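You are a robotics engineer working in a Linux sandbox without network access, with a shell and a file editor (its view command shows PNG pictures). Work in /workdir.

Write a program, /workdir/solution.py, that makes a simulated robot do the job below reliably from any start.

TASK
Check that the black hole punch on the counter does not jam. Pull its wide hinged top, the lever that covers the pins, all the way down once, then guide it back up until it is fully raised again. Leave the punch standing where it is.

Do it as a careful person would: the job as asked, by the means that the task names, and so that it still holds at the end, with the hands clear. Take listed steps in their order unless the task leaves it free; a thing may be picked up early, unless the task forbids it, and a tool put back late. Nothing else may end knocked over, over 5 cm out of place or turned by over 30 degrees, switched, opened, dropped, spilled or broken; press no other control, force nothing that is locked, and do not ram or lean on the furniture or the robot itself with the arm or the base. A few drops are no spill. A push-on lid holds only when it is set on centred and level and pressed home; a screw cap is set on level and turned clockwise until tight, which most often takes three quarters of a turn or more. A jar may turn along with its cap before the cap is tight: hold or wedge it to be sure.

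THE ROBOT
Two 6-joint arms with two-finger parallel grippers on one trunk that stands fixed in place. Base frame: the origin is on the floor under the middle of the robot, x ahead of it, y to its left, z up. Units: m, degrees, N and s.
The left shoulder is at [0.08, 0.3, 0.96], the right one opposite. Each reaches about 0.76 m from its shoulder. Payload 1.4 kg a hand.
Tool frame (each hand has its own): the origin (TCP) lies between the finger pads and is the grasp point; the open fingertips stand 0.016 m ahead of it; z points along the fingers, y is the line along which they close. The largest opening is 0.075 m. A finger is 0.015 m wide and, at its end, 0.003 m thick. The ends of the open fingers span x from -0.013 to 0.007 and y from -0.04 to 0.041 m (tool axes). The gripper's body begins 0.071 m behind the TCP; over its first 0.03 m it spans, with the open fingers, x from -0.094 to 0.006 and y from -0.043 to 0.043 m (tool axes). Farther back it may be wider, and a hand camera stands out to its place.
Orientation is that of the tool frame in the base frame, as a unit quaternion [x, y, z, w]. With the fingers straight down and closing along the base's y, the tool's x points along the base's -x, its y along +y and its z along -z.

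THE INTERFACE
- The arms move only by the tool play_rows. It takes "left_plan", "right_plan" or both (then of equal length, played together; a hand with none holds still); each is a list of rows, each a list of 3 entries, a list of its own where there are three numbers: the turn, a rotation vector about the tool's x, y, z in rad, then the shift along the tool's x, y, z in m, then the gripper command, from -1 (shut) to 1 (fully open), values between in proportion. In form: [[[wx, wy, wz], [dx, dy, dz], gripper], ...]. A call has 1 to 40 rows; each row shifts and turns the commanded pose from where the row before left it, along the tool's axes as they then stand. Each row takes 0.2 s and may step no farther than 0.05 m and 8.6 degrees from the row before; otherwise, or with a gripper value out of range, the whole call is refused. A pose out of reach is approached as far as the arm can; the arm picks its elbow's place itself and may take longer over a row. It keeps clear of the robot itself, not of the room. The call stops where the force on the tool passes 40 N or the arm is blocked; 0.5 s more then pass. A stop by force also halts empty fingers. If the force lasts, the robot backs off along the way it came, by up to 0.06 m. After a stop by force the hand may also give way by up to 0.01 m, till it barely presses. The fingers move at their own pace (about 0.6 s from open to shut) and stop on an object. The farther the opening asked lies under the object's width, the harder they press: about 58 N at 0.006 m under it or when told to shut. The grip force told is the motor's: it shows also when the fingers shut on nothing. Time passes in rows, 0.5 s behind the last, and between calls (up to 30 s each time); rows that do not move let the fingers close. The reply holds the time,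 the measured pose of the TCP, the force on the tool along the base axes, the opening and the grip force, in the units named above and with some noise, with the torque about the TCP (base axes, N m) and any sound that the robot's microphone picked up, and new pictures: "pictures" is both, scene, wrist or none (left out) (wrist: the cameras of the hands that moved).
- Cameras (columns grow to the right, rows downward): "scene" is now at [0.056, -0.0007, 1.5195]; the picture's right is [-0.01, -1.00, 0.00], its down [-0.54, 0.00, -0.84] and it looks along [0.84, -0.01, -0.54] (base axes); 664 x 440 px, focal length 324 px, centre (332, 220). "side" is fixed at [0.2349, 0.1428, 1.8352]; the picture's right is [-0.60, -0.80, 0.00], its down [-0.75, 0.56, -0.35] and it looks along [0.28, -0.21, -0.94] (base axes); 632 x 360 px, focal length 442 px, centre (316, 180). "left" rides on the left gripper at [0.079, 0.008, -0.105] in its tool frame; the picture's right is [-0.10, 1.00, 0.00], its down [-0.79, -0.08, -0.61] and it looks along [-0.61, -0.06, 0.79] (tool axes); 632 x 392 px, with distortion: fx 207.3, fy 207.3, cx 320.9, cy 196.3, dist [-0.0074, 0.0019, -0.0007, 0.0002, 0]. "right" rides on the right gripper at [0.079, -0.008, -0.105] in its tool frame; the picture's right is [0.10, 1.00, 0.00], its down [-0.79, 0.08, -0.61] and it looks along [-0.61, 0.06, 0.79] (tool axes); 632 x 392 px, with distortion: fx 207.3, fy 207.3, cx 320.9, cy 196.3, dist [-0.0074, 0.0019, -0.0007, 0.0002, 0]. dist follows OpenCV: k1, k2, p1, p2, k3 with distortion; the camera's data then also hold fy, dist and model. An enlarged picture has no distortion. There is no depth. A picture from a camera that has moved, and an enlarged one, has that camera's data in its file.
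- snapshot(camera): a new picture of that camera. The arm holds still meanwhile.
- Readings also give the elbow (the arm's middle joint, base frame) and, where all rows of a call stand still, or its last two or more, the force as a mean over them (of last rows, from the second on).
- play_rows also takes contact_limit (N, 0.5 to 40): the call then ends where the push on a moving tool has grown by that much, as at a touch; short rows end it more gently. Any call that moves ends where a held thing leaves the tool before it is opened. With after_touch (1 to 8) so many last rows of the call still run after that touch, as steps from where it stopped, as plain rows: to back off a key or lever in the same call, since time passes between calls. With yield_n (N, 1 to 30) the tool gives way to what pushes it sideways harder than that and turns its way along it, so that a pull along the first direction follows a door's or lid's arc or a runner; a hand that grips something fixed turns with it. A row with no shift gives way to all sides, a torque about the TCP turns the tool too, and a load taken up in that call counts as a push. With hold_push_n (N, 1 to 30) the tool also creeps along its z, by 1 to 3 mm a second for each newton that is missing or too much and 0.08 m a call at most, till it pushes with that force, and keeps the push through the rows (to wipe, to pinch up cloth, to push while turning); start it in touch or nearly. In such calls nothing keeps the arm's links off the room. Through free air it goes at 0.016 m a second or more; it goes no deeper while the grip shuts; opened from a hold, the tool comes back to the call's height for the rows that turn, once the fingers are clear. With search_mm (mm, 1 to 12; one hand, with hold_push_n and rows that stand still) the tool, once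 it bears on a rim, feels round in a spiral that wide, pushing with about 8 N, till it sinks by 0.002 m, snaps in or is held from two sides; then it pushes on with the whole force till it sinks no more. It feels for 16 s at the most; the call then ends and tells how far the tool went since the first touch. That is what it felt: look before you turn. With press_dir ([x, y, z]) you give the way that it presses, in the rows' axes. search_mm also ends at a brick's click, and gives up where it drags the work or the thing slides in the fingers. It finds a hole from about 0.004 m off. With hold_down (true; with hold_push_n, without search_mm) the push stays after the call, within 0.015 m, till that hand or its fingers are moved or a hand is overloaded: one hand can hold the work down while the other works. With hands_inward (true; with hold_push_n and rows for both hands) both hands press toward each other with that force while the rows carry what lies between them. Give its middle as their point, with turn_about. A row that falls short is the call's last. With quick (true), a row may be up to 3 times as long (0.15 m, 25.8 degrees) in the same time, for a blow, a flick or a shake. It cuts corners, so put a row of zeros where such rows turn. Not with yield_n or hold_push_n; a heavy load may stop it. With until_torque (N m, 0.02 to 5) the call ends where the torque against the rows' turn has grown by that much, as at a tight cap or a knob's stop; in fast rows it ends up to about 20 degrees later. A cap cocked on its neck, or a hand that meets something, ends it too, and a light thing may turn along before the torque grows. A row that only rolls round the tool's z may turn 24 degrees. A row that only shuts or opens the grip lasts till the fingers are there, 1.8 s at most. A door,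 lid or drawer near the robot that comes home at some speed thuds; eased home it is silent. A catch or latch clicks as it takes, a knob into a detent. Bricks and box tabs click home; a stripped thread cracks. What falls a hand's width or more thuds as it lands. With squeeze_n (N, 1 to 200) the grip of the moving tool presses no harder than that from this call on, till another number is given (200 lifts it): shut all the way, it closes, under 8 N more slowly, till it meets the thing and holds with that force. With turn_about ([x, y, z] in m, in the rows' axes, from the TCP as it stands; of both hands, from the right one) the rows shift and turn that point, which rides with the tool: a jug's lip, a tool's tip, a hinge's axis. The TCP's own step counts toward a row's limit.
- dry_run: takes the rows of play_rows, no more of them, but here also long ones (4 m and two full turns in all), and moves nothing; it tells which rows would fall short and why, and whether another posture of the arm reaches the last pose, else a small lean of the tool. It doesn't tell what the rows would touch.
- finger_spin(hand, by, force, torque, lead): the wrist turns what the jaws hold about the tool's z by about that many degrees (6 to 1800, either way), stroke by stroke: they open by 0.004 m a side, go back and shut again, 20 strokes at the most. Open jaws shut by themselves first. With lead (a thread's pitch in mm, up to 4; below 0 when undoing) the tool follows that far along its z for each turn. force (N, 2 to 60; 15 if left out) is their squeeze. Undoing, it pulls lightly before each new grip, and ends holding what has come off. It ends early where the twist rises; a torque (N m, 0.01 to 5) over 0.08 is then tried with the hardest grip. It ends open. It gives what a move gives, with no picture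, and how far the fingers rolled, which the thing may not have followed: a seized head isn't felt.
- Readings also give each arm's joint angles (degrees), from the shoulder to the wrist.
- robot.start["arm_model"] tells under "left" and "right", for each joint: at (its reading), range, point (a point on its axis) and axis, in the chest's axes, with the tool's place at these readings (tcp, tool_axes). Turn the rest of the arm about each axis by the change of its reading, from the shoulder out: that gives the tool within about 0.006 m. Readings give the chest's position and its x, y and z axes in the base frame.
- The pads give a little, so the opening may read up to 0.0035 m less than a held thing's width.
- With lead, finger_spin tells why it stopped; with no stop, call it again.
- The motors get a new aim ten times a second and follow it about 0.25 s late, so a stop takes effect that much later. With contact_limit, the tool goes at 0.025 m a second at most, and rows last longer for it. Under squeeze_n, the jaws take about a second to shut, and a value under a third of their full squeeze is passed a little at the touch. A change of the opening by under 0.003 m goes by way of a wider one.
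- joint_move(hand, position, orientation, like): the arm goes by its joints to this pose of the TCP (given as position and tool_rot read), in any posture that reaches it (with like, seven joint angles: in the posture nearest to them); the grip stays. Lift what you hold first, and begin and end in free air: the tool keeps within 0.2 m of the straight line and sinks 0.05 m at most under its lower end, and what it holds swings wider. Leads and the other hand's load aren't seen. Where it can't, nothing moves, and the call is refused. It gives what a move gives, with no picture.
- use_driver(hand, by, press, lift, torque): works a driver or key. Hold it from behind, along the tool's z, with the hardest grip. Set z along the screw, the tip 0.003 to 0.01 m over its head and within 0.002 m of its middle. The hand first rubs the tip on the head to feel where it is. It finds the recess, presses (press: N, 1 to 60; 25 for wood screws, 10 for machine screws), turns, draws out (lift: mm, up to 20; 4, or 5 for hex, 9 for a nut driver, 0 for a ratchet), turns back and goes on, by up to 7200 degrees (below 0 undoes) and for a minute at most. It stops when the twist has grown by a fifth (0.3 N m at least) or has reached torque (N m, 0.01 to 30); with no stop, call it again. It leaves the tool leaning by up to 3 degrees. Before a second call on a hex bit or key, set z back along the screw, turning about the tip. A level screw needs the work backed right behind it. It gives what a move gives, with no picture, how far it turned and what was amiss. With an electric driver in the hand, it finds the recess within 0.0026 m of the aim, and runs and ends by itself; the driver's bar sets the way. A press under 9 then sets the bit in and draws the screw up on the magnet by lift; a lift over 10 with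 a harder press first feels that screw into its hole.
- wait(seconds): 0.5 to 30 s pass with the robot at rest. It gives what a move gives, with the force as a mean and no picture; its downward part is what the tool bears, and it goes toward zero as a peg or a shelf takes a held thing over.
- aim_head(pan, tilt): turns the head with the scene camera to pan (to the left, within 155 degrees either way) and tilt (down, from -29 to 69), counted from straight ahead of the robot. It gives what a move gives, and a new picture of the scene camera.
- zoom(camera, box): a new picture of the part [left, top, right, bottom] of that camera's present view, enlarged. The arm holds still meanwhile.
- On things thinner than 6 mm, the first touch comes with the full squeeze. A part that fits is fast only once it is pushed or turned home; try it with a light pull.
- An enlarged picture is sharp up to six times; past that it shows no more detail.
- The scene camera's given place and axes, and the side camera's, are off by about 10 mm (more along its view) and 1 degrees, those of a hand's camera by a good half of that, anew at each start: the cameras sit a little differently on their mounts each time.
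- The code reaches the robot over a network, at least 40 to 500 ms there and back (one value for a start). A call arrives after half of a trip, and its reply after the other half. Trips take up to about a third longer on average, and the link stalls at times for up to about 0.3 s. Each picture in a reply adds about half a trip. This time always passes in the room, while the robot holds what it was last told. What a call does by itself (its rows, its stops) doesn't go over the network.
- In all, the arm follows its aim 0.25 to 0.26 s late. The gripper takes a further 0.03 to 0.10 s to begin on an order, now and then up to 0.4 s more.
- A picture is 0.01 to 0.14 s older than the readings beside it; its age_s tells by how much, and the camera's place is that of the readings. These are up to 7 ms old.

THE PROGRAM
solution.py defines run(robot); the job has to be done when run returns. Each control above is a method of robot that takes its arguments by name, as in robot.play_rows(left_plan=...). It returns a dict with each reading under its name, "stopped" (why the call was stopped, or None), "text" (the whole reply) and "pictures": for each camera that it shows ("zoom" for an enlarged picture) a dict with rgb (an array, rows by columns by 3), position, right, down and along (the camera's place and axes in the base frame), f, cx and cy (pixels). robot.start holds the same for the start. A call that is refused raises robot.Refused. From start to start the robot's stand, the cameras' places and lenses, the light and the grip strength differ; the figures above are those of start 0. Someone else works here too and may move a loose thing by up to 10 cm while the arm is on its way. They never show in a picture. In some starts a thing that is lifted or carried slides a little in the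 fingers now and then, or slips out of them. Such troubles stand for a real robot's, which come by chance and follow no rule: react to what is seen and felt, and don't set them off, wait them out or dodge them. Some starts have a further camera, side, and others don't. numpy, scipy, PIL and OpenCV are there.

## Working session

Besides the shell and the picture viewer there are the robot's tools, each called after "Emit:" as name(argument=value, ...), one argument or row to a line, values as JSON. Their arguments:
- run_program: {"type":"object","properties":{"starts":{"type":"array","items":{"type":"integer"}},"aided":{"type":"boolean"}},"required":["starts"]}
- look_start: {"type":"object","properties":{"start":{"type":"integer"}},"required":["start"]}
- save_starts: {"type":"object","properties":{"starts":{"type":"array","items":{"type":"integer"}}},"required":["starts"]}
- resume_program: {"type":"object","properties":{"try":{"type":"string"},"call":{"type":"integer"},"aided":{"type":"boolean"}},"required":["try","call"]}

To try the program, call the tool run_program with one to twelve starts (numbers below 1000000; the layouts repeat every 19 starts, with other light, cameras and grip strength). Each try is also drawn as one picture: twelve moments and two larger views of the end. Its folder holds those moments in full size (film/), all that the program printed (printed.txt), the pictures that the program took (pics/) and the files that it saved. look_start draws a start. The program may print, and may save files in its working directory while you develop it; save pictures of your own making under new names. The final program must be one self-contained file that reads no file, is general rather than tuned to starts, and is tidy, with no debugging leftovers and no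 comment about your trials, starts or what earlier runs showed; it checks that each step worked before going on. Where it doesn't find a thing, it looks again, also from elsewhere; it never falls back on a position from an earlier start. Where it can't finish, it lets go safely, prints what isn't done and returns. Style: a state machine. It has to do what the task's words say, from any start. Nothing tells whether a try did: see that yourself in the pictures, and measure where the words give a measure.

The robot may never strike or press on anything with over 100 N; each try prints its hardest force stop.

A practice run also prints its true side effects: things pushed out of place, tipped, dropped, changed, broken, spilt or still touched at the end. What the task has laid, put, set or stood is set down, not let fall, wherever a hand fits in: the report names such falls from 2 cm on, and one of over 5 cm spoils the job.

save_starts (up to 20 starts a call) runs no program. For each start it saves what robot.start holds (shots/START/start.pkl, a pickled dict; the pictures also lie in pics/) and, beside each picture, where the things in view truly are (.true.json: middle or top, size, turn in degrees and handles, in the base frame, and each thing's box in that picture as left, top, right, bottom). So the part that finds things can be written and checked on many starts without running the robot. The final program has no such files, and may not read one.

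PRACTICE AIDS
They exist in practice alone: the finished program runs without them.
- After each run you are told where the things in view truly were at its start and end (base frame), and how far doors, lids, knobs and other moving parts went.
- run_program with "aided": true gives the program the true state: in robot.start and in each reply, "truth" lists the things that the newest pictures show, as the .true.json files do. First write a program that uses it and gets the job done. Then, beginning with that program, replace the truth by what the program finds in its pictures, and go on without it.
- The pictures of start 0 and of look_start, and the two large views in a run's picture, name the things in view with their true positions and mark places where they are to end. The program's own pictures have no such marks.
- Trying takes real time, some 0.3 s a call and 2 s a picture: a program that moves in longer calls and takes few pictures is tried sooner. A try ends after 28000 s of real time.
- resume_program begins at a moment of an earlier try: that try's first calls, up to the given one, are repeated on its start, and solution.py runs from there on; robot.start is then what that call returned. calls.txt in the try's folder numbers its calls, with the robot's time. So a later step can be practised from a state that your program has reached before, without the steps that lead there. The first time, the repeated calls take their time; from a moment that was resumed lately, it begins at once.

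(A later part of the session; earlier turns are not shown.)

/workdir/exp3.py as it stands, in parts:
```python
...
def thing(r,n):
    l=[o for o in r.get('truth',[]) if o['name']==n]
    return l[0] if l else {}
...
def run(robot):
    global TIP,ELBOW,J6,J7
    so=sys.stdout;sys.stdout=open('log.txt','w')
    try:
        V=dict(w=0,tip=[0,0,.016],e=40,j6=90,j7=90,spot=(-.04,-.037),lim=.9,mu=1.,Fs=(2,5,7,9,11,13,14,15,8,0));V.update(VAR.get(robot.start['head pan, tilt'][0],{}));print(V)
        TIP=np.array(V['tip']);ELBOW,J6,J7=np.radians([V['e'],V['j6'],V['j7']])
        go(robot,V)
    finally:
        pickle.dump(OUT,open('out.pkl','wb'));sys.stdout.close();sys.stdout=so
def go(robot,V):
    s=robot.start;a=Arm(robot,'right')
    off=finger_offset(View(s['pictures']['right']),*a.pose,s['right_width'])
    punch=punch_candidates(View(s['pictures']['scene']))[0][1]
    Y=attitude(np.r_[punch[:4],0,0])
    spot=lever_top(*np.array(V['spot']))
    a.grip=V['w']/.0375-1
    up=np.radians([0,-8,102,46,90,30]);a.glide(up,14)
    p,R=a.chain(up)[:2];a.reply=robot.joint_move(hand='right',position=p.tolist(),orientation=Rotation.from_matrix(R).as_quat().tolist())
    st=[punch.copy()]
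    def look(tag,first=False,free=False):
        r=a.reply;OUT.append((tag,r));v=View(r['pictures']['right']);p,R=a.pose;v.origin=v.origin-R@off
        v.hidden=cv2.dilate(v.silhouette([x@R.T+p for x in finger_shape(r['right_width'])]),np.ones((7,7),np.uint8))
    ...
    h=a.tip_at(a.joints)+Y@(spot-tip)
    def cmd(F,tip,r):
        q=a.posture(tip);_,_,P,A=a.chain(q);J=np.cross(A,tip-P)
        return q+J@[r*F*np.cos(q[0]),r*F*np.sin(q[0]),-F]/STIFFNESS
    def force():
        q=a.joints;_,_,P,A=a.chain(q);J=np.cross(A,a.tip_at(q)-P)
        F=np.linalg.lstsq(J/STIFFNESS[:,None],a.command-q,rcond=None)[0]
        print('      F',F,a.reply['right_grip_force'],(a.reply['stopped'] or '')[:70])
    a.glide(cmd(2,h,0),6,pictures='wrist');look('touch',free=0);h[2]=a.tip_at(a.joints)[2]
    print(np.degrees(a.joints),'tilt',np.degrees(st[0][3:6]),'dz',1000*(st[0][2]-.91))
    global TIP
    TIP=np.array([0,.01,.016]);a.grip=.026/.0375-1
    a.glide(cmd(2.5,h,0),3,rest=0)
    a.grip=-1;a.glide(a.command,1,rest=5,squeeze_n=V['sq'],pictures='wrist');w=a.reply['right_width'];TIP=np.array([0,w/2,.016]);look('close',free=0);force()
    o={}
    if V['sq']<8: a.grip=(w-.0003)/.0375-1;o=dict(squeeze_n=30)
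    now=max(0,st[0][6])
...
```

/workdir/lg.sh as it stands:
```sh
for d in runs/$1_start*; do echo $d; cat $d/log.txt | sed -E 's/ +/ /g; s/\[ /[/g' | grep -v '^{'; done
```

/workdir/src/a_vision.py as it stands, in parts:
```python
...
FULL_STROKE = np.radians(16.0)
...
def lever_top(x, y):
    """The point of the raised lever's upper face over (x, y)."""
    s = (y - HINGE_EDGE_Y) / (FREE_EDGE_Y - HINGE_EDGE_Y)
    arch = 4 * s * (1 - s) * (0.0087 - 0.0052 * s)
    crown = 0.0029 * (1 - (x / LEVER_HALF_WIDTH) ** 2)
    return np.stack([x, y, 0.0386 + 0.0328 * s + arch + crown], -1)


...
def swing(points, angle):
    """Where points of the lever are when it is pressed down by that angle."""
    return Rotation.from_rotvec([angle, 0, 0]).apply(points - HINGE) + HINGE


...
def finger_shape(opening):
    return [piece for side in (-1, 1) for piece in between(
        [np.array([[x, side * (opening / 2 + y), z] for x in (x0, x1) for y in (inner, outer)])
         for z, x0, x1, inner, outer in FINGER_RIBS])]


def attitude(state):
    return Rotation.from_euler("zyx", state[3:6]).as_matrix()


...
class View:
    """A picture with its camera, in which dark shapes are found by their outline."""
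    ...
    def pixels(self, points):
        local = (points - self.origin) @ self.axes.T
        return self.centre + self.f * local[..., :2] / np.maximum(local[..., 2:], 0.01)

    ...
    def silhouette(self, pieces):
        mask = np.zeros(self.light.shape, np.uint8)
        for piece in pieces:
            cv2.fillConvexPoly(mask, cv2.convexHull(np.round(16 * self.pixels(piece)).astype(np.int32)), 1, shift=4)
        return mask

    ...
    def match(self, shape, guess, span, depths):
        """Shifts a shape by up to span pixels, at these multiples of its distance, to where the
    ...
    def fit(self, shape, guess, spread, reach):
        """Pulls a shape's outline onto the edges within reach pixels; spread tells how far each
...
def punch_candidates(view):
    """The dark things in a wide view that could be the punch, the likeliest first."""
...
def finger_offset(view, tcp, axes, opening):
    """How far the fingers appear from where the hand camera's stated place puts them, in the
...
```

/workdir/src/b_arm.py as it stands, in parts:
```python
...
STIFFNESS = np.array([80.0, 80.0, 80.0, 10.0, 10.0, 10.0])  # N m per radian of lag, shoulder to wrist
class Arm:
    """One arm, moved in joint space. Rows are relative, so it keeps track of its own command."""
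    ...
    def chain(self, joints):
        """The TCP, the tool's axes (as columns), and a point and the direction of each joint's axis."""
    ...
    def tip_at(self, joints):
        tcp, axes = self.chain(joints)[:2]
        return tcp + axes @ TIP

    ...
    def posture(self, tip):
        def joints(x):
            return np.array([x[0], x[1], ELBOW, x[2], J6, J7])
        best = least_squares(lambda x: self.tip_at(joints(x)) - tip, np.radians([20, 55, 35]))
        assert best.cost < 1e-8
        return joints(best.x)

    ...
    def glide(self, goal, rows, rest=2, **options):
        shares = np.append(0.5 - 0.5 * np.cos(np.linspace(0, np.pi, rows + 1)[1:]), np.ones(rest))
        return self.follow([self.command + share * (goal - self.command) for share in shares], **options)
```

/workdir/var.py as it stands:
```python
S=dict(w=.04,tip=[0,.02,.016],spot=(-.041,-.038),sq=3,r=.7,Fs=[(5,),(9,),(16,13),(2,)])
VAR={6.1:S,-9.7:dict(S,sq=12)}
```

Emit:
run_program(
  starts=[10,4],
  aided=true,
)

```text
start 10: the program ran to its end; ended at 35 s after 14 calls; force stops 0; side effects: none; picture: runs/021_start10/film.png
truly, at the start (base frame, m): hole punch lever middle [0.72, 0.02, 0.968], turned to -0.0 degrees (shut 0.0, open 16.0); kitchen scale tare button middle [0.672, -0.275, 0.929], slid to -0.0 (shut 0.0, open 0.002); marker pen middle [0.698, 0.38, 0.919], turned -20.0 degrees; button middle [0.698, -0.5, 0.912], turned 0.0 degrees; kitchen scale middle [0.758, -0.22, 0.919], turned -90.0 degrees; hole punch middle [0.72, 0.03, 0.929], turned 0.0 degrees; wire handle middle [0.82, 0.228, 0.935], turned to 0.0 degrees (shut 0.0, open 155.0); clip jaw middle [0.834, 0.246, 0.935], turned to -0.0 degrees (shut 0.0, open 38.0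)
truly, at the end (base frame, m): hole punch lever middle [0.723, 0.021, 0.968], turned to -0.0 degrees (shut 0.0, open 16.0); hole punch middle [0.723, 0.031, 0.929], turned -1.0 degrees; kitchen scale middle [0.758, -0.22, 0.919], turned -90.0 degrees; kitchen scale tare button middle [0.672, -0.275, 0.929], slid to -0.0 (shut 0.0, open 0.002); marker pen middle [0.698, 0.38, 0.919], turned -20.0 degrees; wire handle middle [0.82, 0.228, 0.935], turned to 0.0 degrees (shut 0.0, open 155.0); wire handle middle [0.855, 0.222, 0.935], turned to 0.0 degrees (shut 0.0, open 155.0); binder clip middle [0.841, 0.244, 0.935], turned 80.0 degrees; clip jaw middle [0.834, 0.246, 0.935], turned to -0.0 degrees (shut 0.0, open 38.0); box lid middle [0.998, 0.1, 1.007], turned -85.0 degrees; gift box middle [0.998, 0.1, 0.958], turned -85.0 degrees
truly, parts that move: hole punch lever turns from 0 (shut) to 16 (open) degrees: -0 at the start, -0 to 9.8 on the way, -0 at the end; kitchen scale tare button slides from 0 (shut) to 2 (open) mm: -0 at the start, -0 to -0 on the way, -0 at the end; wire handle turns from 0 (shut) to 155 (open) degrees: 0 at the start, 0 to 0 on the way, 0 at the end; clip jaw turns from 0 (shut) to 38 (open) degrees: -0 at the start, -0 to -0 on the way, -0 at the end; wire handle turns from 0 (shut) to 155 (open) degrees: 0 at the start, 0 to 0 on the way, 0 at the end; wire handle turns from 0 (shut) to 155 (open) degrees: 0 at the start, 0 to 0 on the way, 0 at the end

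start 4: the program ran to its end; ended at 41 s after 15 calls; force stops 0; side effects: none; picture: runs/021_start4/film.png
truly, at the start (base frame, m): hole punch lever middle [0.72, 0.02, 0.968], turned to -0.0 degrees (shut 0.0, open 16.0); kitchen scale tare button middle [0.672, -0.275, 0.929], slid to -0.0 (shut 0.0, open 0.002); marker pen middle [0.698, 0.38, 0.919], turned -20.0 degrees; button middle [0.698, -0.5, 0.912], turned 0.0 degrees; kitchen scale middle [0.758, -0.22, 0.919], turned -90.0 degrees; hole punch middle [0.72, 0.03, 0.929], turned 0.0 degrees; wire handle middle [0.82, 0.228, 0.935], turned to 0.0 degrees (shut 0.0, open 155.0); clip jaw middle [0.834, 0.246, 0.935], turned to -0.0 degrees (shut 0.0, open 38.0)
truly, at the end (base frame, m): hole punch lever middle [0.721, 0.02, 0.968], turned to -0.0 degrees (shut 0.0, open 16.0); hole punch middle [0.721, 0.031, 0.929], turned 0.0 degrees; kitchen scale middle [0.758, -0.22, 0.919], turned -90.0 degrees; kitchen scale tare button middle [0.672, -0.275, 0.929], slid to -0.0 (shut 0.0, open 0.002); marker pen middle [0.698, 0.38, 0.919], turned -20.0 degrees; wire handle middle [0.82, 0.228, 0.935], turned to 0.0 degrees (shut 0.0, open 155.0); wire handle middle [0.855, 0.222, 0.935], turned to 0.0 degrees (shut 0.0, open 155.0); binder clip middle [0.841, 0.244, 0.935], turned 80.0 degrees; clip jaw middle [0.834, 0.246, 0.935], turned to -0.0 degrees (shut 0.0, open 38.0); box lid middle [0.998, 0.1, 1.007], turned -85.0 degrees; gift box middle [0.998, 0.1, 0.958], turned -85.0 degrees
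truly, parts that move: hole punch lever turns from 0 (shut) to 16 (open) degrees: -0 at the start, -0 to 15.3 on the way, -0 at the end; kitchen scale tare button slides from 0 (shut) to 2 (open) mm: -0 at the start, -0 to -0 on the way, -0 at the end; wire handle turns from 0 (shut) to 155 (open) degrees: 0 at the start, 0 to 0 on the way, 0 at the end; clip jaw turns from 0 (shut) to 38 (open) degrees: -0 at the start, -0 to -0 on the way, -0 at the end; wire handle turns from 0 (shut) to 155 (open) degrees: 0 at the start, 0 to 0 on the way, 0 at the end; wire handle turns from 0 (shut) to 155 (open) degrees: 0 at the start, 0 to 0 on the way, 0 at the end
```

```bash
cd /workdir && bash lg.sh 021 | cut -c1-220
```

```text
runs/021_start10
touch s0.94 lev -0.0 seen -0.3 on [-1.9 0.8 4.5] h 4.8 dq [-0.2 1.7 -0.1 2.3 0.2 -0.2] [0.72, 0.03] 0.04
[21. 56.6 40.7 36.3 90.1 89.8] tilt [-0.7 3.5 -1. ] dz -17.12591552929965
close s0.95 lev 0.9 seen 0.6 on [-2.6 2.9 4.1] h 5.0 dq [-0.2 1. 1.5 2.1 0.6 -0.2] [0.72, 0.03] 0.016
 F [0.8 0.2 -2.6] 4.2 
F(5,) s0.90 lev 4.0 seen 3.7 on [-2.5 3.6 3.4] h 4.5 dq [-0.1 2.5 1.1 2.7 1.3 -0. ] [0.72, 0.03] 0.016
 F [2.9 1.2 -5. ] 4.4 
F(9,) s0.96 lev 9.8 seen 9.6 on [-1.6 4.3 2.2] h 3.4 dq [-0.4 4.3 2.1 4.2 2. -0.4] [0.72, 0.03] 0.0163
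 F [5.4 2.3 -8.8] 5.8 
F(16, 13) s0.90 lev -0.0 seen -0.2 on [-3.1 3.2 5. ] h 6.0 dq [-0.6 7. 4.1 6.9 5.7 -1.2] [0.723, 0.031] THUD STOP 0.0157
 F [10.3 3.3 -14.6] 8.3 stopped in row 14 (right hand): the arm was blocked; the commanded pos
up s0.95 lev -0.0 seen -0.4 on [-39.2 -24.7 11.8] h 9.5 dq [-0. -2.9 2.4 -3.1 -2. -0.4] [0.723, 0.031] 0.0445
runs/021_start4
touch s0.95 lev -0.0 seen -0.3 on [-1.1 2.5 4.5] h 5.2 dq [-0. 1.3 0.6 2.3 0.2 -0.3] [0.72, 0.03] 0.04
[21.7 55.3 40. 37.4 90.1 89.9] tilt [-1.3 -0.3 1.3] dz 3.0983268154822774
close s0.99 lev 1.3 seen 1.2 on [-4.2 2.9 4. ] h 5.0 dq [-0. 1.4 0.5 2.8 0.7 -0.3] [0.72, 0.03] 0.0151
 F [0.4 0. -2.7] 14.4 
F(5,) s0.95 lev 4.4 seen 4.2 on [-4.2 3.3 3.7] h 4.9 dq [-0.1 2.8 0.3 3.4 1.5 0. ] [0.72, 0.03] 0.0151
 F [2.4 0.8 -4.9] 13.9 
F(9,) s0.96 lev 10.5 seen 10.6 on [-3.9 4.1 2.7] h 4.0 dq [-0.3 4.7 1.1 5.1 2.3 -0.2] [0.72, 0.03] 0.0148
 F [4.8 1.9 -8.7] 14.1 
F(16, 13) s0.96 lev 15.3 seen 15.6 on [-3.3 4.6 2.2] h 3.6 dq [-0.3 6. 2.9 5.8 3.9 -0.9] [0.721, 0.031] THUD 0.0154
 F [7.7 2.7 -12.5] 16.2 
F(2,) s0.96 lev 2.7 seen 2.5 on [-5. 3.7 3.6] h 4.9 dq [0. 1.7 -0.5 1.7 1.3 0.5] [0.721, 0.031] 0.0146
 F [1.7 0.3 -2.6] 12.2 
up s0.98 lev -0.0 seen -0.3 on [-39.6 -13.6 30.1] h 31.4 dq [-0. -0.6 -0.6 0.9 -0.1 0. ] [0.721, 0.031] 0.0445
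```

```bash
cd /workdir && bash lg.sh 019 | cut -c1-200 | grep -v "^again\|^up\|^touch"; python - <<'E'
import pickle
o=pickle.load(open('/workdir/runs/021_start10/out.pkl','rb'))
for t,r in o[-3:-1]: print(t,r['text'][:1500],'\n')
E
cat runs/021_start10/calls.txt | tail -5;  cat runs/021_start4/calls.txt | tail -6
```

```text
runs/019_start1
[21.7 53.5 39.7 40.1 89.9 89.9] tilt [0.2 -4.8 0.4] dz 19.485307108376592
F10.50 lev 14.2 dq [-0. 4.8 2.7 10.2 1.9 -1.7] rot 17.93 pos 106 F [0.7, 1.4, 10.0]
F10.75 lev 15.2 dq [-0.1 5.1 2.3 10.8 2. -1.8] rot 18.37 pos 108 F [2.1, 0.3, 11.5]
F11.00 lev -0.0 dq [0. 6.1 3.9 13. 3. -2.3] rot 23.29 pos 140 F [-0.4, -0.6, 1.9] stopped in row 3 (right hand): the arm was blocked
F11.00 lev 15.8 dq [0.1 5.2 2.6 10.4 2.2 -1.8] rot 18.39 pos 110 F [5.7, 1.4, 12.3]
F11.25 lev 15.1 dq [0.1 5.1 3.4 10.2 2.4 -1.8] rot 18.73 pos 113 F [0.6, -0.1, 11.5]
F11.50 lev 0.1 dq [0.2 6.8 3.3 12.9 3.5 -2.3] rot 23.48 pos 142 F [-1.9, -1.4, 1.9] stopped in row 1 (right hand): the arm was blocked
F15.50 lev 16.0 dq [-0.1 7.1 3.6 8.3 3.6 -1.3] rot 19.49 pos 131 F [-3.4, -2.4, 16.0]
F15.85 lev 16.0 dq [-0.1 7.2 3.9 8.2 3.7 -1.3] rot 19.67 pos 133 F [-9.5, -5.2, 14.5]
F16.20 lev 1.0 dq [0. 9.7 2.9 11.4 5.4 -1.5] rot 24.65 pos 163 F [-14.1, -5.8, -1.0] stopped in row 3 (right hand): the arm was blocked
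runs/019_start10
[20.6 56.3 40.1 38.6 90.2 89.8] tilt [-0.6 3.4 -1. ] dz -17.35585262695405

F7.00 lev -0.0 dq [-0.2 3.6 2.6 8.8 1.8 -1.4] rot 15.10 pos 90 F [4.1, 1.9, 1.5] stopped in row 10 (right hand): the arm was blocke
F7.25 lev 8.3 dq [-0.1 3.6 1.3 8.4 1. -0.9] rot 13.50 pos 79 F [4.6, 2.1, 7.1]
F7.50 lev 8.7 dq [-0.1 3.8 1.3 8.7 1.1 -1. ] rot 13.89 pos 82 F [3.5, 1.7, 7.1]
F7.75 lev 0.0 dq [-0.2 3.9 2.6 10.4 1.7 -1.6] rot 17.00 pos 100 F [4.0, 0.9, 3.4] stopped in row 1 (right hand): the arm was blocked

F12.00 lev 0.7 dq [-0.3 5. 3.7 13.3 2.6 -2.1] rot 22.25 pos 133 F [2.5, 0.8, 3.6] stopped in row 10 (right hand): the arm was blocke
runs/019_start2
[17.6 51.5 38.4 59.8 90. 89.8] tilt [-1. 3.6 -0.7] dz -15.979600007508976
F14.00 lev 16.0 dq [0. 5.9 3.6 8.3 3.2 -1.2] rot 18.25 pos 104 F [-0.6, 0.3, 14.0]
F14.25 lev 16.0 dq [-0.1 6. 3.8 8.4 3.3 -1.3] rot 18.60 pos 106 F [-0.5, -1.0, 15.1]
F14.50 lev 0.5 dq [0. 7. 5. 10.6 4.6 -1.7] rot 23.31 pos 132 F [0.1, -0.1, 3.3] stopped in row 3 (right hand): the arm was blocked
F21.25 lev -0.0 dq [0. 7.4 4.5 8.7 4.4 -1.8] rot 21.22 pos 119 F [-0.4, -0.1, 18.3]
F21.50 lev -0.0 dq [0. 7. 5.6 8.2 4.3 -1.8] rot 21.29 pos 120 F [-0.9, -0.8, 18.4]
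F21.75 lev -0.0 dq [0. 7.3 5.4 10.8 5.5 -2.3] rot 24.24 pos 131 F [5.3, 2.8, 2.0] stopped in row 1 (right hand): the arm was blocked
F21.45 lev -0.0 dq [-0.1 7. 3.2 0.8 4.2 -0.3] rot 12.00 pos 94 F [-4.1, -0.7, 19.5]
F21.80 lev -0.0 dq [-0.1 6.8 4.1 0.4 4.3 -0.3] rot 12.09 pos 96 F [-7.0, -3.0, 19.4]
F(9,) time: 26.8
left_position: [0.3982, 0.301, 0.8856]
left_tool_rot: [-0.001, 1.0, -0.003, 0.003]
left_ft_force: [-1.1, 0.3, -0.5]
left_mean force: [0.41, -0.12, 0.04]
left_ft_torque: [0.03, -0.02, 0.01]
left_width: 0.0749
left_grip_force: 0.1
left_joint angles: [-0.3, 26.7, 0.0, 93.1, 59.9, 89.7, -0.2]
left_elbow: [0.199, 0.3011, 1.1959]
right_position: [0.673, -0.0216, 0.9612]
right_tool_rot: [0.52, 0.754, 0.327, 0.233]
right_ft_force: [-9.3, -3.0, 7.7]
right_mean force: [-6.65, -2.15, 8.29]
right_ft_torque: [0.01, -0.19, 0.01]
right_width: 0.0163
right_grip_force: 5.8
right_joint angles: [20.8, 58.0, 0.0, 40.1, 34.5, 90.7, 89.8]
right_elbow: [0.288, -0.2131, 1.0999]
right joints allow a turn about the tool's z of: [20.0, -20.0]
chest position: [-0.0004, -0.0001, 0.9599]
chest axes: [[1.0, 0.0, 0.0004], [0.0, 1.0, 0.0001], [-0.0004, -0.0001, 1.0]]
head pan, tilt: [6.1, 26.1] 

F(16, 13) time: 30.8
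left_position: [0.3982, 0.301, 0.8856]
left_tool_rot: [-0.001, 1.0, -0.003, 0.003]
left_ft_force: [0.1, 0.1, 1.2]
left_mean force: [0.44, 0.14, -0.02]
left_ft_torque: [-0.02, -0.01, 0.03]
left_width: 0.0749
left_grip_force: 0.0
left_joint angles: [-0.3, 26.7, 0.0, 93.1, 59.9, 89.7, -0.2]
left_elbow: [0.199, 0.3011, 1.1959]
right_position: [0.6755, -0.0148, 0.9764]
right_tool_rot: [0.513, 0.748, 0.355, 0.226]
right_ft_force: [0.7, 0.2, 2.4]
right_mean force: [-9.58, -3.3, 12.3]
right_ft_torque: [0.14, -0.26, 0.03]
right_width: 0.0157
right_grip_force: 8.3
right_joint angles: [20.7, 57.9, 0.0, 39.1, 33.3, 88.2, 90.4]
right_elbow: [0.288, -0.214, 1.1002]
right joints allow a turn about the tool's z of: [20.0, -20.0]
chest position: [-0.0001, -0.0, 0.9599]
chest axes: [[1.0, 0.0, 0.0], [0.0, 1.0, 0.0], [0.0, 0.0, 1.0]]
head pan, tilt: [6.1, 26.1]
heard: thud
stops so far: 1
stopped in row 14 (right hand): the arm was blocked; the commanded pose is now the measured one 

10 24.7 s play_rows
11 26.8 s play_rows
12 30.8 s play_rows
13 32.5 s play_rows
14 35.1 s play_rows
10 26.0 s play_rows
11 28.2 s play_rows
12 31.8 s play_rows
13 35.8 s play_rows
14 37.6 s play_rows
15 40.4 s play_rows
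```

```bash
cd /workdir && python - <<'E'
import glob,re,numpy as np
for d in sorted(glob.glob('runs/0*_start*'),key=lambda d:(int(d.split('start')[1]),d)):
    if '019' in d: continue
    try: L=open(d+'/log.txt').read().split('\n')
    except: continue
    rows=[]
    for l in L:
        m=re.search(r'dq \[([^\]]*)\]',l)
        if m and l.startswith(('F','d')):
            v=np.array(m.group(1).split(),float)
            lev=re.search(r'lev (\S+)',l)
            rows.append((l.split()[0],v,'STOP' in l or 'blocked' in l,lev.group(1) if lev else ''))
    if not rows: continue
    ok=[r for r in rows if not r[2]]
    b=max(ok,key=lambda r:r[1][1:4].sum()) if ok else None
    print(d[5:],'| max OK',b and (b[0],b[1][1:5].tolist(),round(b[1][1:4].sum(),1),b[3]),'| STOP',[(r[0],r[1][1:5].tolist()) for r in rows if r[2]])
E
```

```text
014_start1 | max OK ('F13', [4.9, 2.4, 10.6, 3.1], np.float64(17.9), '13.1') | STOP [('F14', [6.1, 3.0, 13.7, 4.7])]
016_start1 | max OK ('d12', [2.4, 1.4, 8.3, 1.6], np.float64(12.1), '5.7') | STOP []
017_start1 | max OK ('d10', [1.6, 2.4, 9.0, 2.0], np.float64(13.0), '3.7') | STOP []
018_start1 | max OK ('F11', [4.1, 2.9, 8.6, 1.9], np.float64(15.6), '10.4') | STOP [('F13', [5.6, 3.1, 13.2, 3.2])]
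015_start3 | max OK ('F15', [6.3, 3.4, 5.6, 4.1], np.float64(15.3), '16.0') | STOP []
016_start3 | max OK ('d12', [2.1, 1.5, 7.3, 1.1], np.float64(10.9), '6.4') | STOP []
014_start4 | max OK ('F9', [4.2, 1.6, 7.4, 2.4], np.float64(13.2), '7.5') | STOP [('F11', [5.1, 2.4, 12.4, 3.6])]
015_start4 | max OK ('F9', [4.1, 1.7, 6.6, 4.7], np.float64(12.4), '11.0') | STOP [('F11', [5.9, 3.0, 8.2, 7.8])]
017_start4 | max OK ('d10', [2.3, 1.1, 9.2, 2.2], np.float64(12.6), '4.0') | STOP []
018_start4 | max OK ('F15', [6.5, 2.9, 6.6, 4.1], np.float64(16.0), '15.3') | STOP [('F0', [0.1, -0.9, 1.9, 1.0])]
020_start4 | max OK ('F7', [3.2, -0.7, 10.8, 1.5], np.float64(13.3), '8.2') | STOP [('F9', [2.4, 2.9, 14.5, 2.4])]
021_start4 | max OK ('F(16,', [6.0, 2.9, 5.8, 3.9], np.float64(14.7), '15.3') | STOP []
016_start6 | max OK ('d12', [2.0, 1.7, 8.0, 1.2], np.float64(11.7), '5.6') | STOP []
014_start7 | max OK ('F9', [3.9, 1.7, 8.4, 2.0], np.float64(14.0), '7.3') | STOP [('F11', [5.1, 2.7, 11.4, 3.3])]
018_start7 | max OK ('F15', [5.7, 3.9, 7.4, 3.9], np.float64(17.0), '15.8') | STOP []
014_start10 | max OK ('F7', [3.5, 1.3, 6.6, 1.5], np.float64(11.4), '6.2') | STOP [('F9', [3.7, 2.9, 9.8, 2.7])]
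015_start10 | max OK ('F7', [3.9, 0.3, 6.8, 3.3], np.float64(11.0), '8.1') | STOP [('F9', [4.9, 2.6, 7.3, 6.5])]
017_start10 | max OK ('d10', [2.3, 1.0, 9.6, 1.6], np.float64(12.9), '4.3') | STOP []
020_start10 | max OK ('F5', [3.0, -0.6, 7.4, 0.9], np.float64(9.8), '4.4') | STOP [('F7', [3.0, 0.8, 12.0, 1.8])]
021_start10 | max OK ('F(9,)', [4.3, 2.1, 4.2, 2.0], np.float64(10.6), '9.8') | STOP [('F(16,', [7.0, 4.1, 6.9, 5.7])]
```

```bash
cd /workdir && python - <<'E'
s=open('exp3.py').read()
i=s.index("    a.glide(cmd(2,h,0),6,pictures='wrist');look('touch'")
s=s[:i]+'''    global TIP
    print('tilt',np.degrees(st[0][3:6]),'dz',round(1000*(st[0][2]-.91)))
    for ratio in V['ratios']:
        a.glide(cmd(2,h,0),6);h[2]=a.tip_at(a.joints)[2]
        TIP=np.array([0,.01,.016]);a.grip=.026/.0375-1
        a.glide(cmd(2.5,h,0),3,rest=0)
        a.grip=-1;a.glide(a.command,1,rest=5,squeeze_n=10);w=a.reply['right_width'];TIP=np.array([0,w/2,.016])
        base=a.tip_at(a.joints);last='';n=0
        for F in np.repeat(np.arange(6,19,.5),2):
            r=a.glide(cmd(F,base+Y@(swing(spot,np.clip((F-2)/10,0,1)*FULL_STROKE)-spot),ratio),1 if n else 6);n+=1
            p,R=a.chain(a.command)[:2];pm,Rm=a.pose;wv=np.degrees(Rotation.from_matrix(R@Rm.T).as_rotvec())
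            line=f"r{ratio} F{F:.1f}{'ba'[n%2]} lev {thing(r,'hole punch lever').get('now')} dq {np.degrees(a.command-a.joints)[1:5]} rot {np.linalg.norm(wv):.1f} pos {1000*np.linalg.norm(p-pm):.0f} F {np.array(r['right_mean force'])} w {r['right_width']}"
            if r['stopped']: print(last,'->',f"F{F}{'ba'[n%2]}",np.array(r['right_mean force']),r['stopped'][30:45]);a.command=a.joints;break
            last=line
        else: print(last);a.glide(cmd(1,base,0),8)
        a.grip=.04/.0375-1;a.glide(a.command,1,rest=2);TIP=np.array([0,.02,.016])
        a.glide(a.posture(h+[-.02,-.01,.04]),8)
        p,R=a.chain(a.command)[:2];a.reply=robot.joint_move(hand='right',position=p.tolist(),orientation=Rotation.from_matrix(R).as_quat().tolist())
        a.glide(a.posture(h+[0,0,.015]),6,pictures='wrist');tip=look('near',True,0);h=a.tip_at(a.joints)+Y@(spot-tip)
'''
open('exp4.py','w').write(s)
open('var.py','w').write("""S=dict(w=.04,tip=[0,.02,.016],spot=(-.041,-.039),ratios=(.8,.2,.8))
class VAR:
    get=staticmethod(lambda k,d:S)
""")
E
cat src/a_vision.py src/b_arm.py exp4.py var.py > solution.py
```

```text
(no output)
```

Emit:
run_program(
  starts=[10,1,4,13,16],
  aided=true,
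)

```text
start 10: the program ran to its end; ended at 125 s after 79 calls; force stops 0; side effects: none; picture: runs/022_start10/film.png
truly, at the start (base frame, m): hole punch lever middle [0.72, 0.02, 0.968], turned to -0.0 degrees (shut 0.0, open 16.0); kitchen scale tare button middle [0.672, -0.275, 0.929], slid to -0.0 (shut 0.0, open 0.002); marker pen middle [0.698, 0.38, 0.919], turned -20.0 degrees; button middle [0.698, -0.5, 0.912], turned 0.0 degrees; kitchen scale middle [0.758, -0.22, 0.919], turned -90.0 degrees; hole punch middle [0.72, 0.03, 0.929], turned 0.0 degrees; wire handle middle [0.82, 0.228, 0.935], turned to 0.0 degrees (shut 0.0, open 155.0); clip jaw middle [0.834, 0.246, 0.935], turned to -0.0 degrees (shut 0.0, open 38.0)
truly, at the end (base frame, m): hole punch lever middle [0.734, 0.024, 0.968], turned to -0.0 degrees (shut 0.0, open 16.0); hole punch middle [0.733, 0.035, 0.929], turned 3.0 degrees; kitchen scale middle [0.758, -0.22, 0.919], turned -90.0 degrees; kitchen scale tare button middle [0.672, -0.275, 0.929], slid to -0.0 (shut 0.0, open 0.002); wire handle middle [0.82, 0.228, 0.935], turned to 0.0 degrees (shut 0.0, open 155.0); wire handle middle [0.855, 0.222, 0.935], turned to 0.0 degrees (shut 0.0, open 155.0); marker pen middle [0.698, 0.38, 0.919], turned -20.0 degrees; binder clip middle [0.841, 0.244, 0.935], turned 80.0 degrees; clip jaw middle [0.834, 0.246, 0.935], turned to -0.0 degrees (shut 0.0, open 38.0); box lid middle [0.998, 0.1, 1.007], turned -85.0 degrees; gift box middle [0.998, 0.1, 0.958], turned -85.0 degrees; lid middle [1.048, -0.22, 0.998], turned -90.0 degrees; button tin middle [1.048, -0.22, 0.952], turned -90.0 degrees
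truly, parts that move: hole punch lever turns from 0 (shut) to 16 (open) degrees: -0 at the start, -0 to 13.6 on the way, -0 at the end; kitchen scale tare button slides from 0 (shut) to 2 (open) mm: -0 at the start, -0 to -0 on the way, -0 at the end; wire handle turns from 0 (shut) to 155 (open) degrees: 0 at the start, 0 to 0 on the way, 0 at the end; clip jaw turns from 0 (shut) to 38 (open) degrees: -0 at the start, -0 to -0 on the way, -0 at the end; wire handle turns from 0 (shut) to 155 (open) degrees: 0 at the start, 0 to 0 on the way, 0 at the end; wire handle turns from 0 (shut) to 155 (open) degrees: 0 at the start, 0 to 0 on the way, 0 at the end

start 1: the program ran to its end; ended at 198 s after 120 calls; force stops 0; side effects: none; picture: runs/022_start1/film.png
truly, at the start (base frame, m): hole punch lever middle [0.72, 0.02, 0.968], turned to -0.0 degrees (shut 0.0, open 16.0); kitchen scale tare button middle [0.672, -0.275, 0.929], slid to -0.0 (shut 0.0, open 0.002); marker pen middle [0.698, 0.38, 0.919], turned -20.0 degrees; button middle [0.698, -0.5, 0.912], turned 0.0 degrees; kitchen scale middle [0.758, -0.22, 0.919], turned -90.0 degrees; hole punch middle [0.72, 0.03, 0.929], turned 0.0 degrees; wire handle middle [0.82, 0.228, 0.935], turned to 0.0 degrees (shut 0.0, open 155.0); clip jaw middle [0.834, 0.246, 0.935], turned to -0.0 degrees (shut 0.0, open 38.0)
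truly, at the end (base frame, m): hole punch lever middle [0.764, 0.04, 0.968], turned to -0.0 degrees (shut 0.0, open 16.0); hole punch middle [0.762, 0.051, 0.929], turned 9.0 degrees; kitchen scale middle [0.758, -0.22, 0.919], turned -90.0 degrees; kitchen scale tare button middle [0.672, -0.275, 0.929], slid to -0.0 (shut 0.0, open 0.002); wire handle middle [0.82, 0.228, 0.935], turned to 0.0 degrees (shut 0.0, open 155.0); binder clip middle [0.841, 0.244, 0.935], turned 80.0 degrees; clip jaw middle [0.834, 0.246, 0.935], turned to -0.0 degrees (shut 0.0, open 38.0); marker pen middle [0.698, 0.38, 0.919], turned -20.0 degrees; box lid middle [0.998, 0.1, 1.007], turned -85.0 degrees; gift box middle [0.998, 0.1, 0.958], turned -85.0 degrees; lid middle [1.048, -0.22, 0.998], turned -90.0 degrees; button tin middle [1.048, -0.22, 0.952], turned -90.0 degrees
truly, parts that move: hole punch lever turns from 0 (shut) to 16 (open) degrees: -0 at the start, -0 to 16 on the way, -0 at the end; kitchen scale tare button slides from 0 (shut) to 2 (open) mm: -0 at the start, -0 to -0 on the way, -0 at the end; wire handle turns from 0 (shut) to 155 (open) degrees: 0 at the start, 0 to 0 on the way, 0 at the end; clip jaw turns from 0 (shut) to 38 (open) degrees: -0 at the start, -0 to -0 on the way, -0 at the end; wire handle turns from 0 (shut) to 155 (open) degrees: 0 at the start, 0 to 0 on the way, 0 at the end; wire handle turns from 0 (shut) to 155 (open) degrees: 0 at the start, 0 to 0 on the way, 0 at the end

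start 4: the program ran to its end; ended at 168 s after 107 calls; force stops 0; side effects: none; picture: runs/022_start4/film.png
truly, at the start (base frame, m): hole punch lever middle [0.72, 0.02, 0.968], turned to -0.0 degrees (shut 0.0, open 16.0); kitchen scale tare button middle [0.672, -0.275, 0.929], slid to -0.0 (shut 0.0, open 0.002); marker pen middle [0.698, 0.38, 0.919], turned -20.0 degrees; button middle [0.698, -0.5, 0.912], turned 0.0 degrees; kitchen scale middle [0.758, -0.22, 0.919], turned -90.0 degrees; hole punch middle [0.72, 0.03, 0.929], turned 0.0 degrees; wire handle middle [0.82, 0.228, 0.935], turned to 0.0 degrees (shut 0.0, open 155.0); clip jaw middle [0.834, 0.246, 0.935], turned to -0.0 degrees (shut 0.0, open 38.0)
truly, at the end (base frame, m): hole punch lever middle [0.738, 0.026, 0.968], turned to -0.0 degrees (shut 0.0, open 16.0); hole punch middle [0.737, 0.036, 0.929], turned 6.0 degrees; kitchen scale middle [0.758, -0.22, 0.919], turned -90.0 degrees; kitchen scale tare button middle [0.672, -0.275, 0.929], slid to -0.0 (shut 0.0, open 0.002); wire handle middle [0.82, 0.228, 0.935], turned to 0.0 degrees (shut 0.0, open 155.0); wire handle middle [0.855, 0.222, 0.935], turned to 0.0 degrees (shut 0.0, open 155.0); binder clip middle [0.841, 0.244, 0.935], turned 80.0 degrees; marker pen middle [0.698, 0.38, 0.919], turned -20.0 degrees; clip jaw middle [0.834, 0.246, 0.935], turned to -0.0 degrees (shut 0.0, open 38.0); box lid middle [0.998, 0.1, 1.007], turned -85.0 degrees; gift box middle [0.998, 0.1, 0.958], turned -85.0 degrees; lid middle [1.048, -0.22, 0.998], turned -90.0 degrees; button tin middle [1.048, -0.22, 0.952], turned -90.0 degrees
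truly, parts that move: hole punch lever turns from 0 (shut) to 16 (open) degrees: -0 at the start, -0 to 16 on the way, -0 at the end; kitchen scale tare button slides from 0 (shut) to 2 (open) mm: -0 at the start, -0 to -0 on the way, -0 at the end; wire handle turns from 0 (shut) to 155 (open) degrees: 0 at the start, 0 to 0 on the way, 0 at the end; clip jaw turns from 0 (shut) to 38 (open) degrees: -0 at the start, -0 to -0 on the way, -0 at the end; wire handle turns from 0 (shut) to 155 (open) degrees: 0 at the start, 0 to 0 on the way, 0 at the end; wire handle turns from 0 (shut) to 155 (open) degrees: 0 at the start, 0 to 0 on the way, 0 at the end

start 13: the program ran to its end; ended at 140 s after 74 calls; force stops 0; side effects: none; picture: runs/022_start13/film.png
truly, at the start (base frame, m): hole punch lever middle [0.72, 0.02, 0.968], turned to -0.0 degrees (shut 0.0, open 16.0); marker pen middle [0.698, 0.38, 0.919], turned -20.0 degrees; button middle [0.698, -0.5, 0.912], turned 0.0 degrees; kitchen scale middle [0.758, -0.22, 0.919], turned -90.0 degrees; hole punch middle [0.72, 0.03, 0.929], turned 0.0 degrees; wire handle middle [0.82, 0.228, 0.935], turned to 0.0 degrees (shut 0.0, open 155.0); clip jaw middle [0.834, 0.246, 0.935], turned to -0.0 degrees (shut 0.0, open 38.0)
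truly, at the end (base frame, m): hole punch lever middle [0.746, 0.031, 0.968], turned to -0.0 degrees (shut 0.0, open 16.0); hole punch middle [0.745, 0.041, 0.929], turned 6.0 degrees; kitchen scale middle [0.758, -0.22, 0.919], turned -90.0 degrees; kitchen scale tare button middle [0.672, -0.275, 0.929], slid to -0.0 (shut 0.0, open 0.002); wire handle middle [0.82, 0.228, 0.935], turned to 0.0 degrees (shut 0.0, open 155.0); wire handle middle [0.855, 0.222, 0.935], turned to 0.0 degrees (shut 0.0, open 155.0); binder clip middle [0.841, 0.244, 0.935], turned 80.0 degrees; clip jaw middle [0.834, 0.246, 0.935], turned to -0.0 degrees (shut 0.0, open 38.0); marker pen middle [0.698, 0.38, 0.919], turned -20.0 degrees; box lid middle [0.998, 0.1, 1.007], turned -85.0 degrees; gift box middle [0.998, 0.1, 0.958], turned -85.0 degrees; lid middle [1.048, -0.22, 0.998], turned -90.0 degrees; button tin middle [1.048, -0.22, 0.952], turned -90.0 degrees
truly, parts that move: hole punch lever turns from 0 (shut) to 16 (open) degrees: -0 at the start, -0 to 15.8 on the way, -0 at the end; wire handle turns from 0 (shut) to 155 (open) degrees: 0 at the start, 0 to 0 on the way, 0 at the end; clip jaw turns from 0 (shut) to 38 (open) degrees: -0 at the start, -0 to -0 on the way, -0 at the end; wire handle turns from 0 (shut) to 155 (open) degrees: 0 at the start, 0 to 0 on the way, 0 at the end; wire handle turns from 0 (shut) to 155 (open) degrees: 0 at the start, 0 to 0 on the way, 0 at the end; kitchen scale tare button slides from 0 (shut) to 2 (open) mm: -0 at the start, -0 to -0 on the way, -0 at the end

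start 16: the program ran to its end; ended at 151 s after 82 calls; force stops 0; side effects: none; picture: runs/022_start16/film.png
truly, at the start (base frame, m): hole punch lever middle [0.72, 0.02, 0.968], turned to -0.0 degrees (shut 0.0, open 16.0); kitchen scale tare button middle [0.672, -0.275, 0.929], slid to -0.0 (shut 0.0, open 0.002); marker pen middle [0.698, 0.38, 0.919], turned -20.0 degrees; button middle [0.698, -0.5, 0.912], turned 0.0 degrees; kitchen scale middle [0.758, -0.22, 0.919], turned -90.0 degrees; hole punch middle [0.72, 0.03, 0.929], turned 0.0 degrees; clip jaw middle [0.834, 0.246, 0.935], turned to -0.0 degrees (shut 0.0, open 38.0)
truly, at the end (base frame, m): hole punch lever middle [0.741, 0.027, 0.968], turned to -0.0 degrees (shut 0.0, open 16.0); hole punch middle [0.74, 0.037, 0.929], turned 5.0 degrees; kitchen scale middle [0.758, -0.22, 0.919], turned -90.0 degrees; kitchen scale tare button middle [0.672, -0.275, 0.929], slid to -0.0 (shut 0.0, open 0.002); binder clip middle [0.841, 0.244, 0.935], turned 80.0 degrees; clip jaw middle [0.834, 0.246, 0.935], turned to -0.0 degrees (shut 0.0, open 38.0); marker pen middle [0.698, 0.38, 0.919], turned -20.0 degrees; box lid middle [0.998, 0.1, 1.007], turned -85.0 degrees; gift box middle [0.998, 0.1, 0.958], turned -85.0 degrees; lid middle [1.048, -0.22, 0.998], turned -90.0 degrees; button tin middle [1.048, -0.22, 0.952], turned -90.0 degrees
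truly, parts that move: hole punch lever turns from 0 (shut) to 16 (open) degrees: -0 at the start, -0 to 12.8 on the way, -0 at the end; kitchen scale tare button slides from 0 (shut) to 2 (open) mm: -0 at the start, -0 to -0 on the way, -0 at the end; clip jaw turns from 0 (shut) to 38 (open) degrees: -0 at the start, -0 to -0 on the way, -0 at the end; wire handle turns from 0 (shut) to 155 (open) degrees: 0 at the start, 0 to 0 on the way, 0 at the end
```

```bash
cd /workdir && bash lg.sh 022 | cut -c1-220
```

```text
runs/022_start1
tilt [0.1 -4.9 0.4] dz 21
r0.8 F18.0b lev 16.0 dq [8. 3.2 7.9 5.1] rot 20.1 pos 142 F [-4.1 -1.3 17.7] w 0.0043 -> F18.5a [-4.6 -1. 17.9] the arm was bl
r0.2 F10.0b lev 12.4 dq [4.9 3.1 9.2 1.7] rot 17.6 pos 114 F [-7.5 -3. 7.8] w 0.0126 -> F10.5a [-4.1 -1.5 9.4] the arm was bl
r0.8 F11.0b lev 13.4 dq [5.3 2.5 9. 2.9] rot 17.1 pos 117 F [-8.1 -2.8 8.5] w 0.0133 -> F11.5a [-6. -1.5 10. ] the arm was bl
runs/022_start10
tilt [-0.5 3.4 -0.9] dz -16
r0.8 F12.0b lev 13.6 dq [5.3 3.1 4.4 3.2] rot 13.3 pos 100 F [-7.6 -2.6 11.1] w 0.0157 -> F12.5a [-4.5 -1.7 12.8] the arm was bl
r0.2 F6.5b lev 6.4 dq [3. 2.5 5.8 0.8] rot 11.3 pos 74 F [-5.4 -1.9 5. ] w 0.0147 -> F7.0a [-2.9 -0.8 6.4] the arm was bl
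r0.8 F10.5a lev 12.1 dq [4.9 2.3 5. 2.7] rot 12.4 pos 92 F [-5.7 -1.6 10.1] w 0.0157 -> F10.5b [-4.9 -1.4 10. ] the arm was bl
runs/022_start13
tilt [0.2 2.2 -2.7] dz -17
r0.8 F12.5b lev 15.6 dq [5.4 3.1 4.6 3.5] rot 13.6 pos 101 F [-5.3 -2.3 11.9] w 0.0146 -> F13.0a [-4.6 -1.8 13. ] the arm was bl
r0.2 F6.5b lev 7.2 dq [3.8 1. 6.8 0.9] rot 11.6 pos 76 F [0.5 0.3 7.4] w 0.0131 -> F7.0a [-0. 0.1 7.5] the arm was bl
r0.8 F8.5b lev 9.6 dq [4. 2.5 4.6 2.3] rot 11.4 pos 84 F [-5.3 -1.6 8.5] w 0.0138 -> F9.0a [-2.8 -0.7 9.4] the arm was bl
runs/022_start16
tilt [-1.5 4. 2.4] dz -12
r0.8 F13.0b lev 12.8 dq [5.5 3.8 4.6 3.7] rot 14.5 pos 110 F [-10.4 -3.7 11.3] w 0.0152 -> F13.5a [-5.5 -1.8 14. ] the arm was bl
r0.2 F7.0b lev 7.4 dq [3.3 2.6 6.1 1. ] rot 12.2 pos 81 F [-4.3 -1.4 6.3] w 0.0135 -> F7.5a [0.4 0.1 8. ] the arm was bl
r0.8 F9.5b lev 10.4 dq [4.6 1.9 5.5 2.2] rot 12.4 pos 89 F [-3.7 -1.4 9.2] w 0.0145 -> F10.0a [-3. -0.7 9.8] the arm was bl
runs/022_start4
tilt [-1.3 -0.4 1.2] dz 5
r0.8 F15.0a lev 16.0 dq [6.2 4. 5.7 4.3] rot 16.5 pos 120 F [-2.2 -0.4 15.2] w 0.0157 -> F15.0b [-2.8 -0.7 14.4] the arm was bl
r0.2 F8.5b lev 10.4 dq [4. 2.5 7.9 1.4] rot 14.5 pos 92 F [-5.3 -2.3 7. ] w 0.0146 -> F9.0a [-2.9 -1. 8.3] the arm was bl
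r0.8 F12.5b lev 13.8 dq [5.8 2.5 6.9 3.3] rot 15.8 pos 112 F [-7.7 -2.2 10.7] w 0.0165 -> F13.0a [-0.7 0.1 13.1] the arm was bl
```

```bash
cd /workdir && cat > exp5.py <<'E'
import pickle,sys
np.set_printoptions(precision=1,suppress=True,linewidth=200)
OUT=[]
def thing(r,n):
    l=[o for o in r.get('truth',[]) if o['name']==n]
    return l[0] if l else {}
def run(robot):
    so=sys.stdout;sys.stdout=open('log.txt','w')
    try:
        s=robot.start
        punch=punch_candidates(View(s['pictures']['scene']))[0][1]
        for hand,Vs in VAR:
            go(robot,hand,Vs,punch)
    finally:
        pickle.dump(OUT,open('out.pkl','wb'));sys.stdout.close();sys.stdout=so
def go(robot,hand,Vs,punch):
    global TIP,ELBOW,J6,J7
    s=robot.start;a=Arm(robot,hand)
    off=finger_offset(View(s['pictures'][hand]),*a.pose,s[hand+'_width'])
    a.grip=.04/.0375-1
    def pin():
        p,R=a.chain(a.command)[:2];a.reply=robot.joint_move(hand=hand,position=p.tolist(),orientation=Rotation.from_matrix(R).as_quat().tolist())
    up=np.radians([0,-8,102,46,90,30]);a.glide(up,14);pin()
    st=[punch.copy()]
    def look(tag,first=False,free=False):
        r=a.reply;OUT.append((tag,r));v=View(r['pictures'][hand]);p,R=a.pose;v.origin=v.origin-R@off
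        v.hidden=cv2.dilate(v.silhouette([x@R.T+p for x in finger_shape(r[hand+'_width'])]),np.ones((7,7),np.uint8))
        v.hidden[int(v.pixels(p+R@[.006,0,-.05])[1]):]=1
        g=st[0].copy();g[6]=free or 0
        m,g=v.match(punch_shape,g,*((70,(.8,.9,1,1.1,1.2)) if first else (20,(.95,1,1.05))))
        sh,st[0]=v.fit(punch_shape,g,[.02,.02,.02,.06,.06,.06,.1 if free is not False else 1e-3],10)
        r['fit']=(off,st[0]);r['sh']=sh
        return (a.tip-st[0][:3])@attitude(st[0])
    def cmd(F,tip,r):
        q=a.posture(tip);_,_,P,A=a.chain(q);J=np.cross(A,tip-P)
        return q+J@[r*F*np.cos(q[0]),r*F*np.sin(q[0]),-F]/STIFFNESS
    for k,V0 in enumerate(Vs):
        V=dict(e=38,j6=90,j7=90,spot=(-.043,-.039),sq=10,r=.6);V.update(V0)
        sg=np.sign(V['j7']);TIP=np.array([0,.02*sg,.016]);ELBOW,J6,J7=np.radians([V['e'],V['j6'],V['j7']])
        Y=attitude(np.r_[st[0][:4],0,0]);spot=lever_top(*np.array(V['spot']))
        aim=st[0][:3]+Y@spot+[-.02,0,.07]
        a.glide(a.posture(aim),24 if k==0 else 8,pictures='wrist');tip=look('over',True)
        for h in (.03,.015,.015):
            aim=aim+Y@(spot+[0,0,h]-tip)*(1 if h>.02 else .8)
            a.glide(a.posture(aim),6,pictures='wrist');tip=look('near')
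        sh=a.reply['sh'];h=a.tip_at(a.joints)+Y@(spot-tip)
        if k==0: print(hand,'tilt',np.degrees(st[0][3:6]),'dz',round(1000*(st[0][2]-.91)))
        a.glide(cmd(2,h,0),6);h[2]=a.tip_at(a.joints)[2]
        TIP=np.array([0,.01*sg,.016]);a.grip=.026/.0375-1
        a.glide(cmd(2.5,h,0),3,rest=0)
        a.grip=-1;a.glide(a.command,1,rest=5,squeeze_n=V['sq'],pictures='wrist');w=a.reply[hand+'_width'];TIP=np.array([0,sg*w/2,.016])
        tip=look(f'grip{hand[0]}{k}',free=.01)
        print(V0,f'sh {sh:.2f} {a.reply["sh"]:.2f} w {w} on',1000*(swing(tip,-st[0][6])-spot),'lev',thing(a.reply,'hole punch lever').get('now'),'at',thing(a.reply,'hole punch').get('centre'))
        base=a.tip_at(a.joints);n=0;seq=[]
        for F in np.arange(7,16,.7):
            r=a.glide(cmd(F,base+Y@(swing(spot,np.clip((F-2)/8,0,1)*FULL_STROKE)-spot),V['r']),2 if n else 6);n+=1
            if r['stopped']: a.command=a.joints;break
            p,R=a.chain(a.command)[:2];pm,Rm=a.pose;pos=1000*np.linalg.norm(p-pm);dq=np.degrees(a.command-a.joints);lev=thing(r,'hole punch lever').get('now')
            seq.append(f"{lev}:{pos:.0f}/{pos-4*2.4*dq[1]:.0f}")
            if lev>=15.8:break
        print('   ',' '.join(seq[-4:]),f'F{F:.1f}',dq,(r['stopped'] or '')[30:60])
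        if not r['stopped']:
            a.glide(a.command,1,pictures='wrist');tip=look(f'down{hand[0]}{k}',free=.27);print(f'    sh {a.reply["sh"]:.2f} seen',np.degrees(st[0][3:]),'on',1000*(swing(tip,-st[0][6])-spot),a.reply[hand+'_width'])
            a.glide(cmd(1,base,0),8)
        a.grip=.04/.0375-1;a.glide(a.command,1,rest=2);TIP=np.array([0,.02*sg,.016])
        a.glide(a.posture(h+[-.03,0,.05]),8)
        if r['stopped']: pin()
    a.glide(up,24)
E
cat > var.py <<'E'
VAR=[('right',[dict(j7=113),dict(j7=113,sq=18),dict(j7=113,sq=4),dict(j7=100)]),('left',[dict(j7=100),dict(j7=100,sq=18),dict(j7=113),dict(j7=80)])]
E
cat src/a_vision.py src/b_arm.py exp5.py var.py > solution.py
```

```text
(no output)
```

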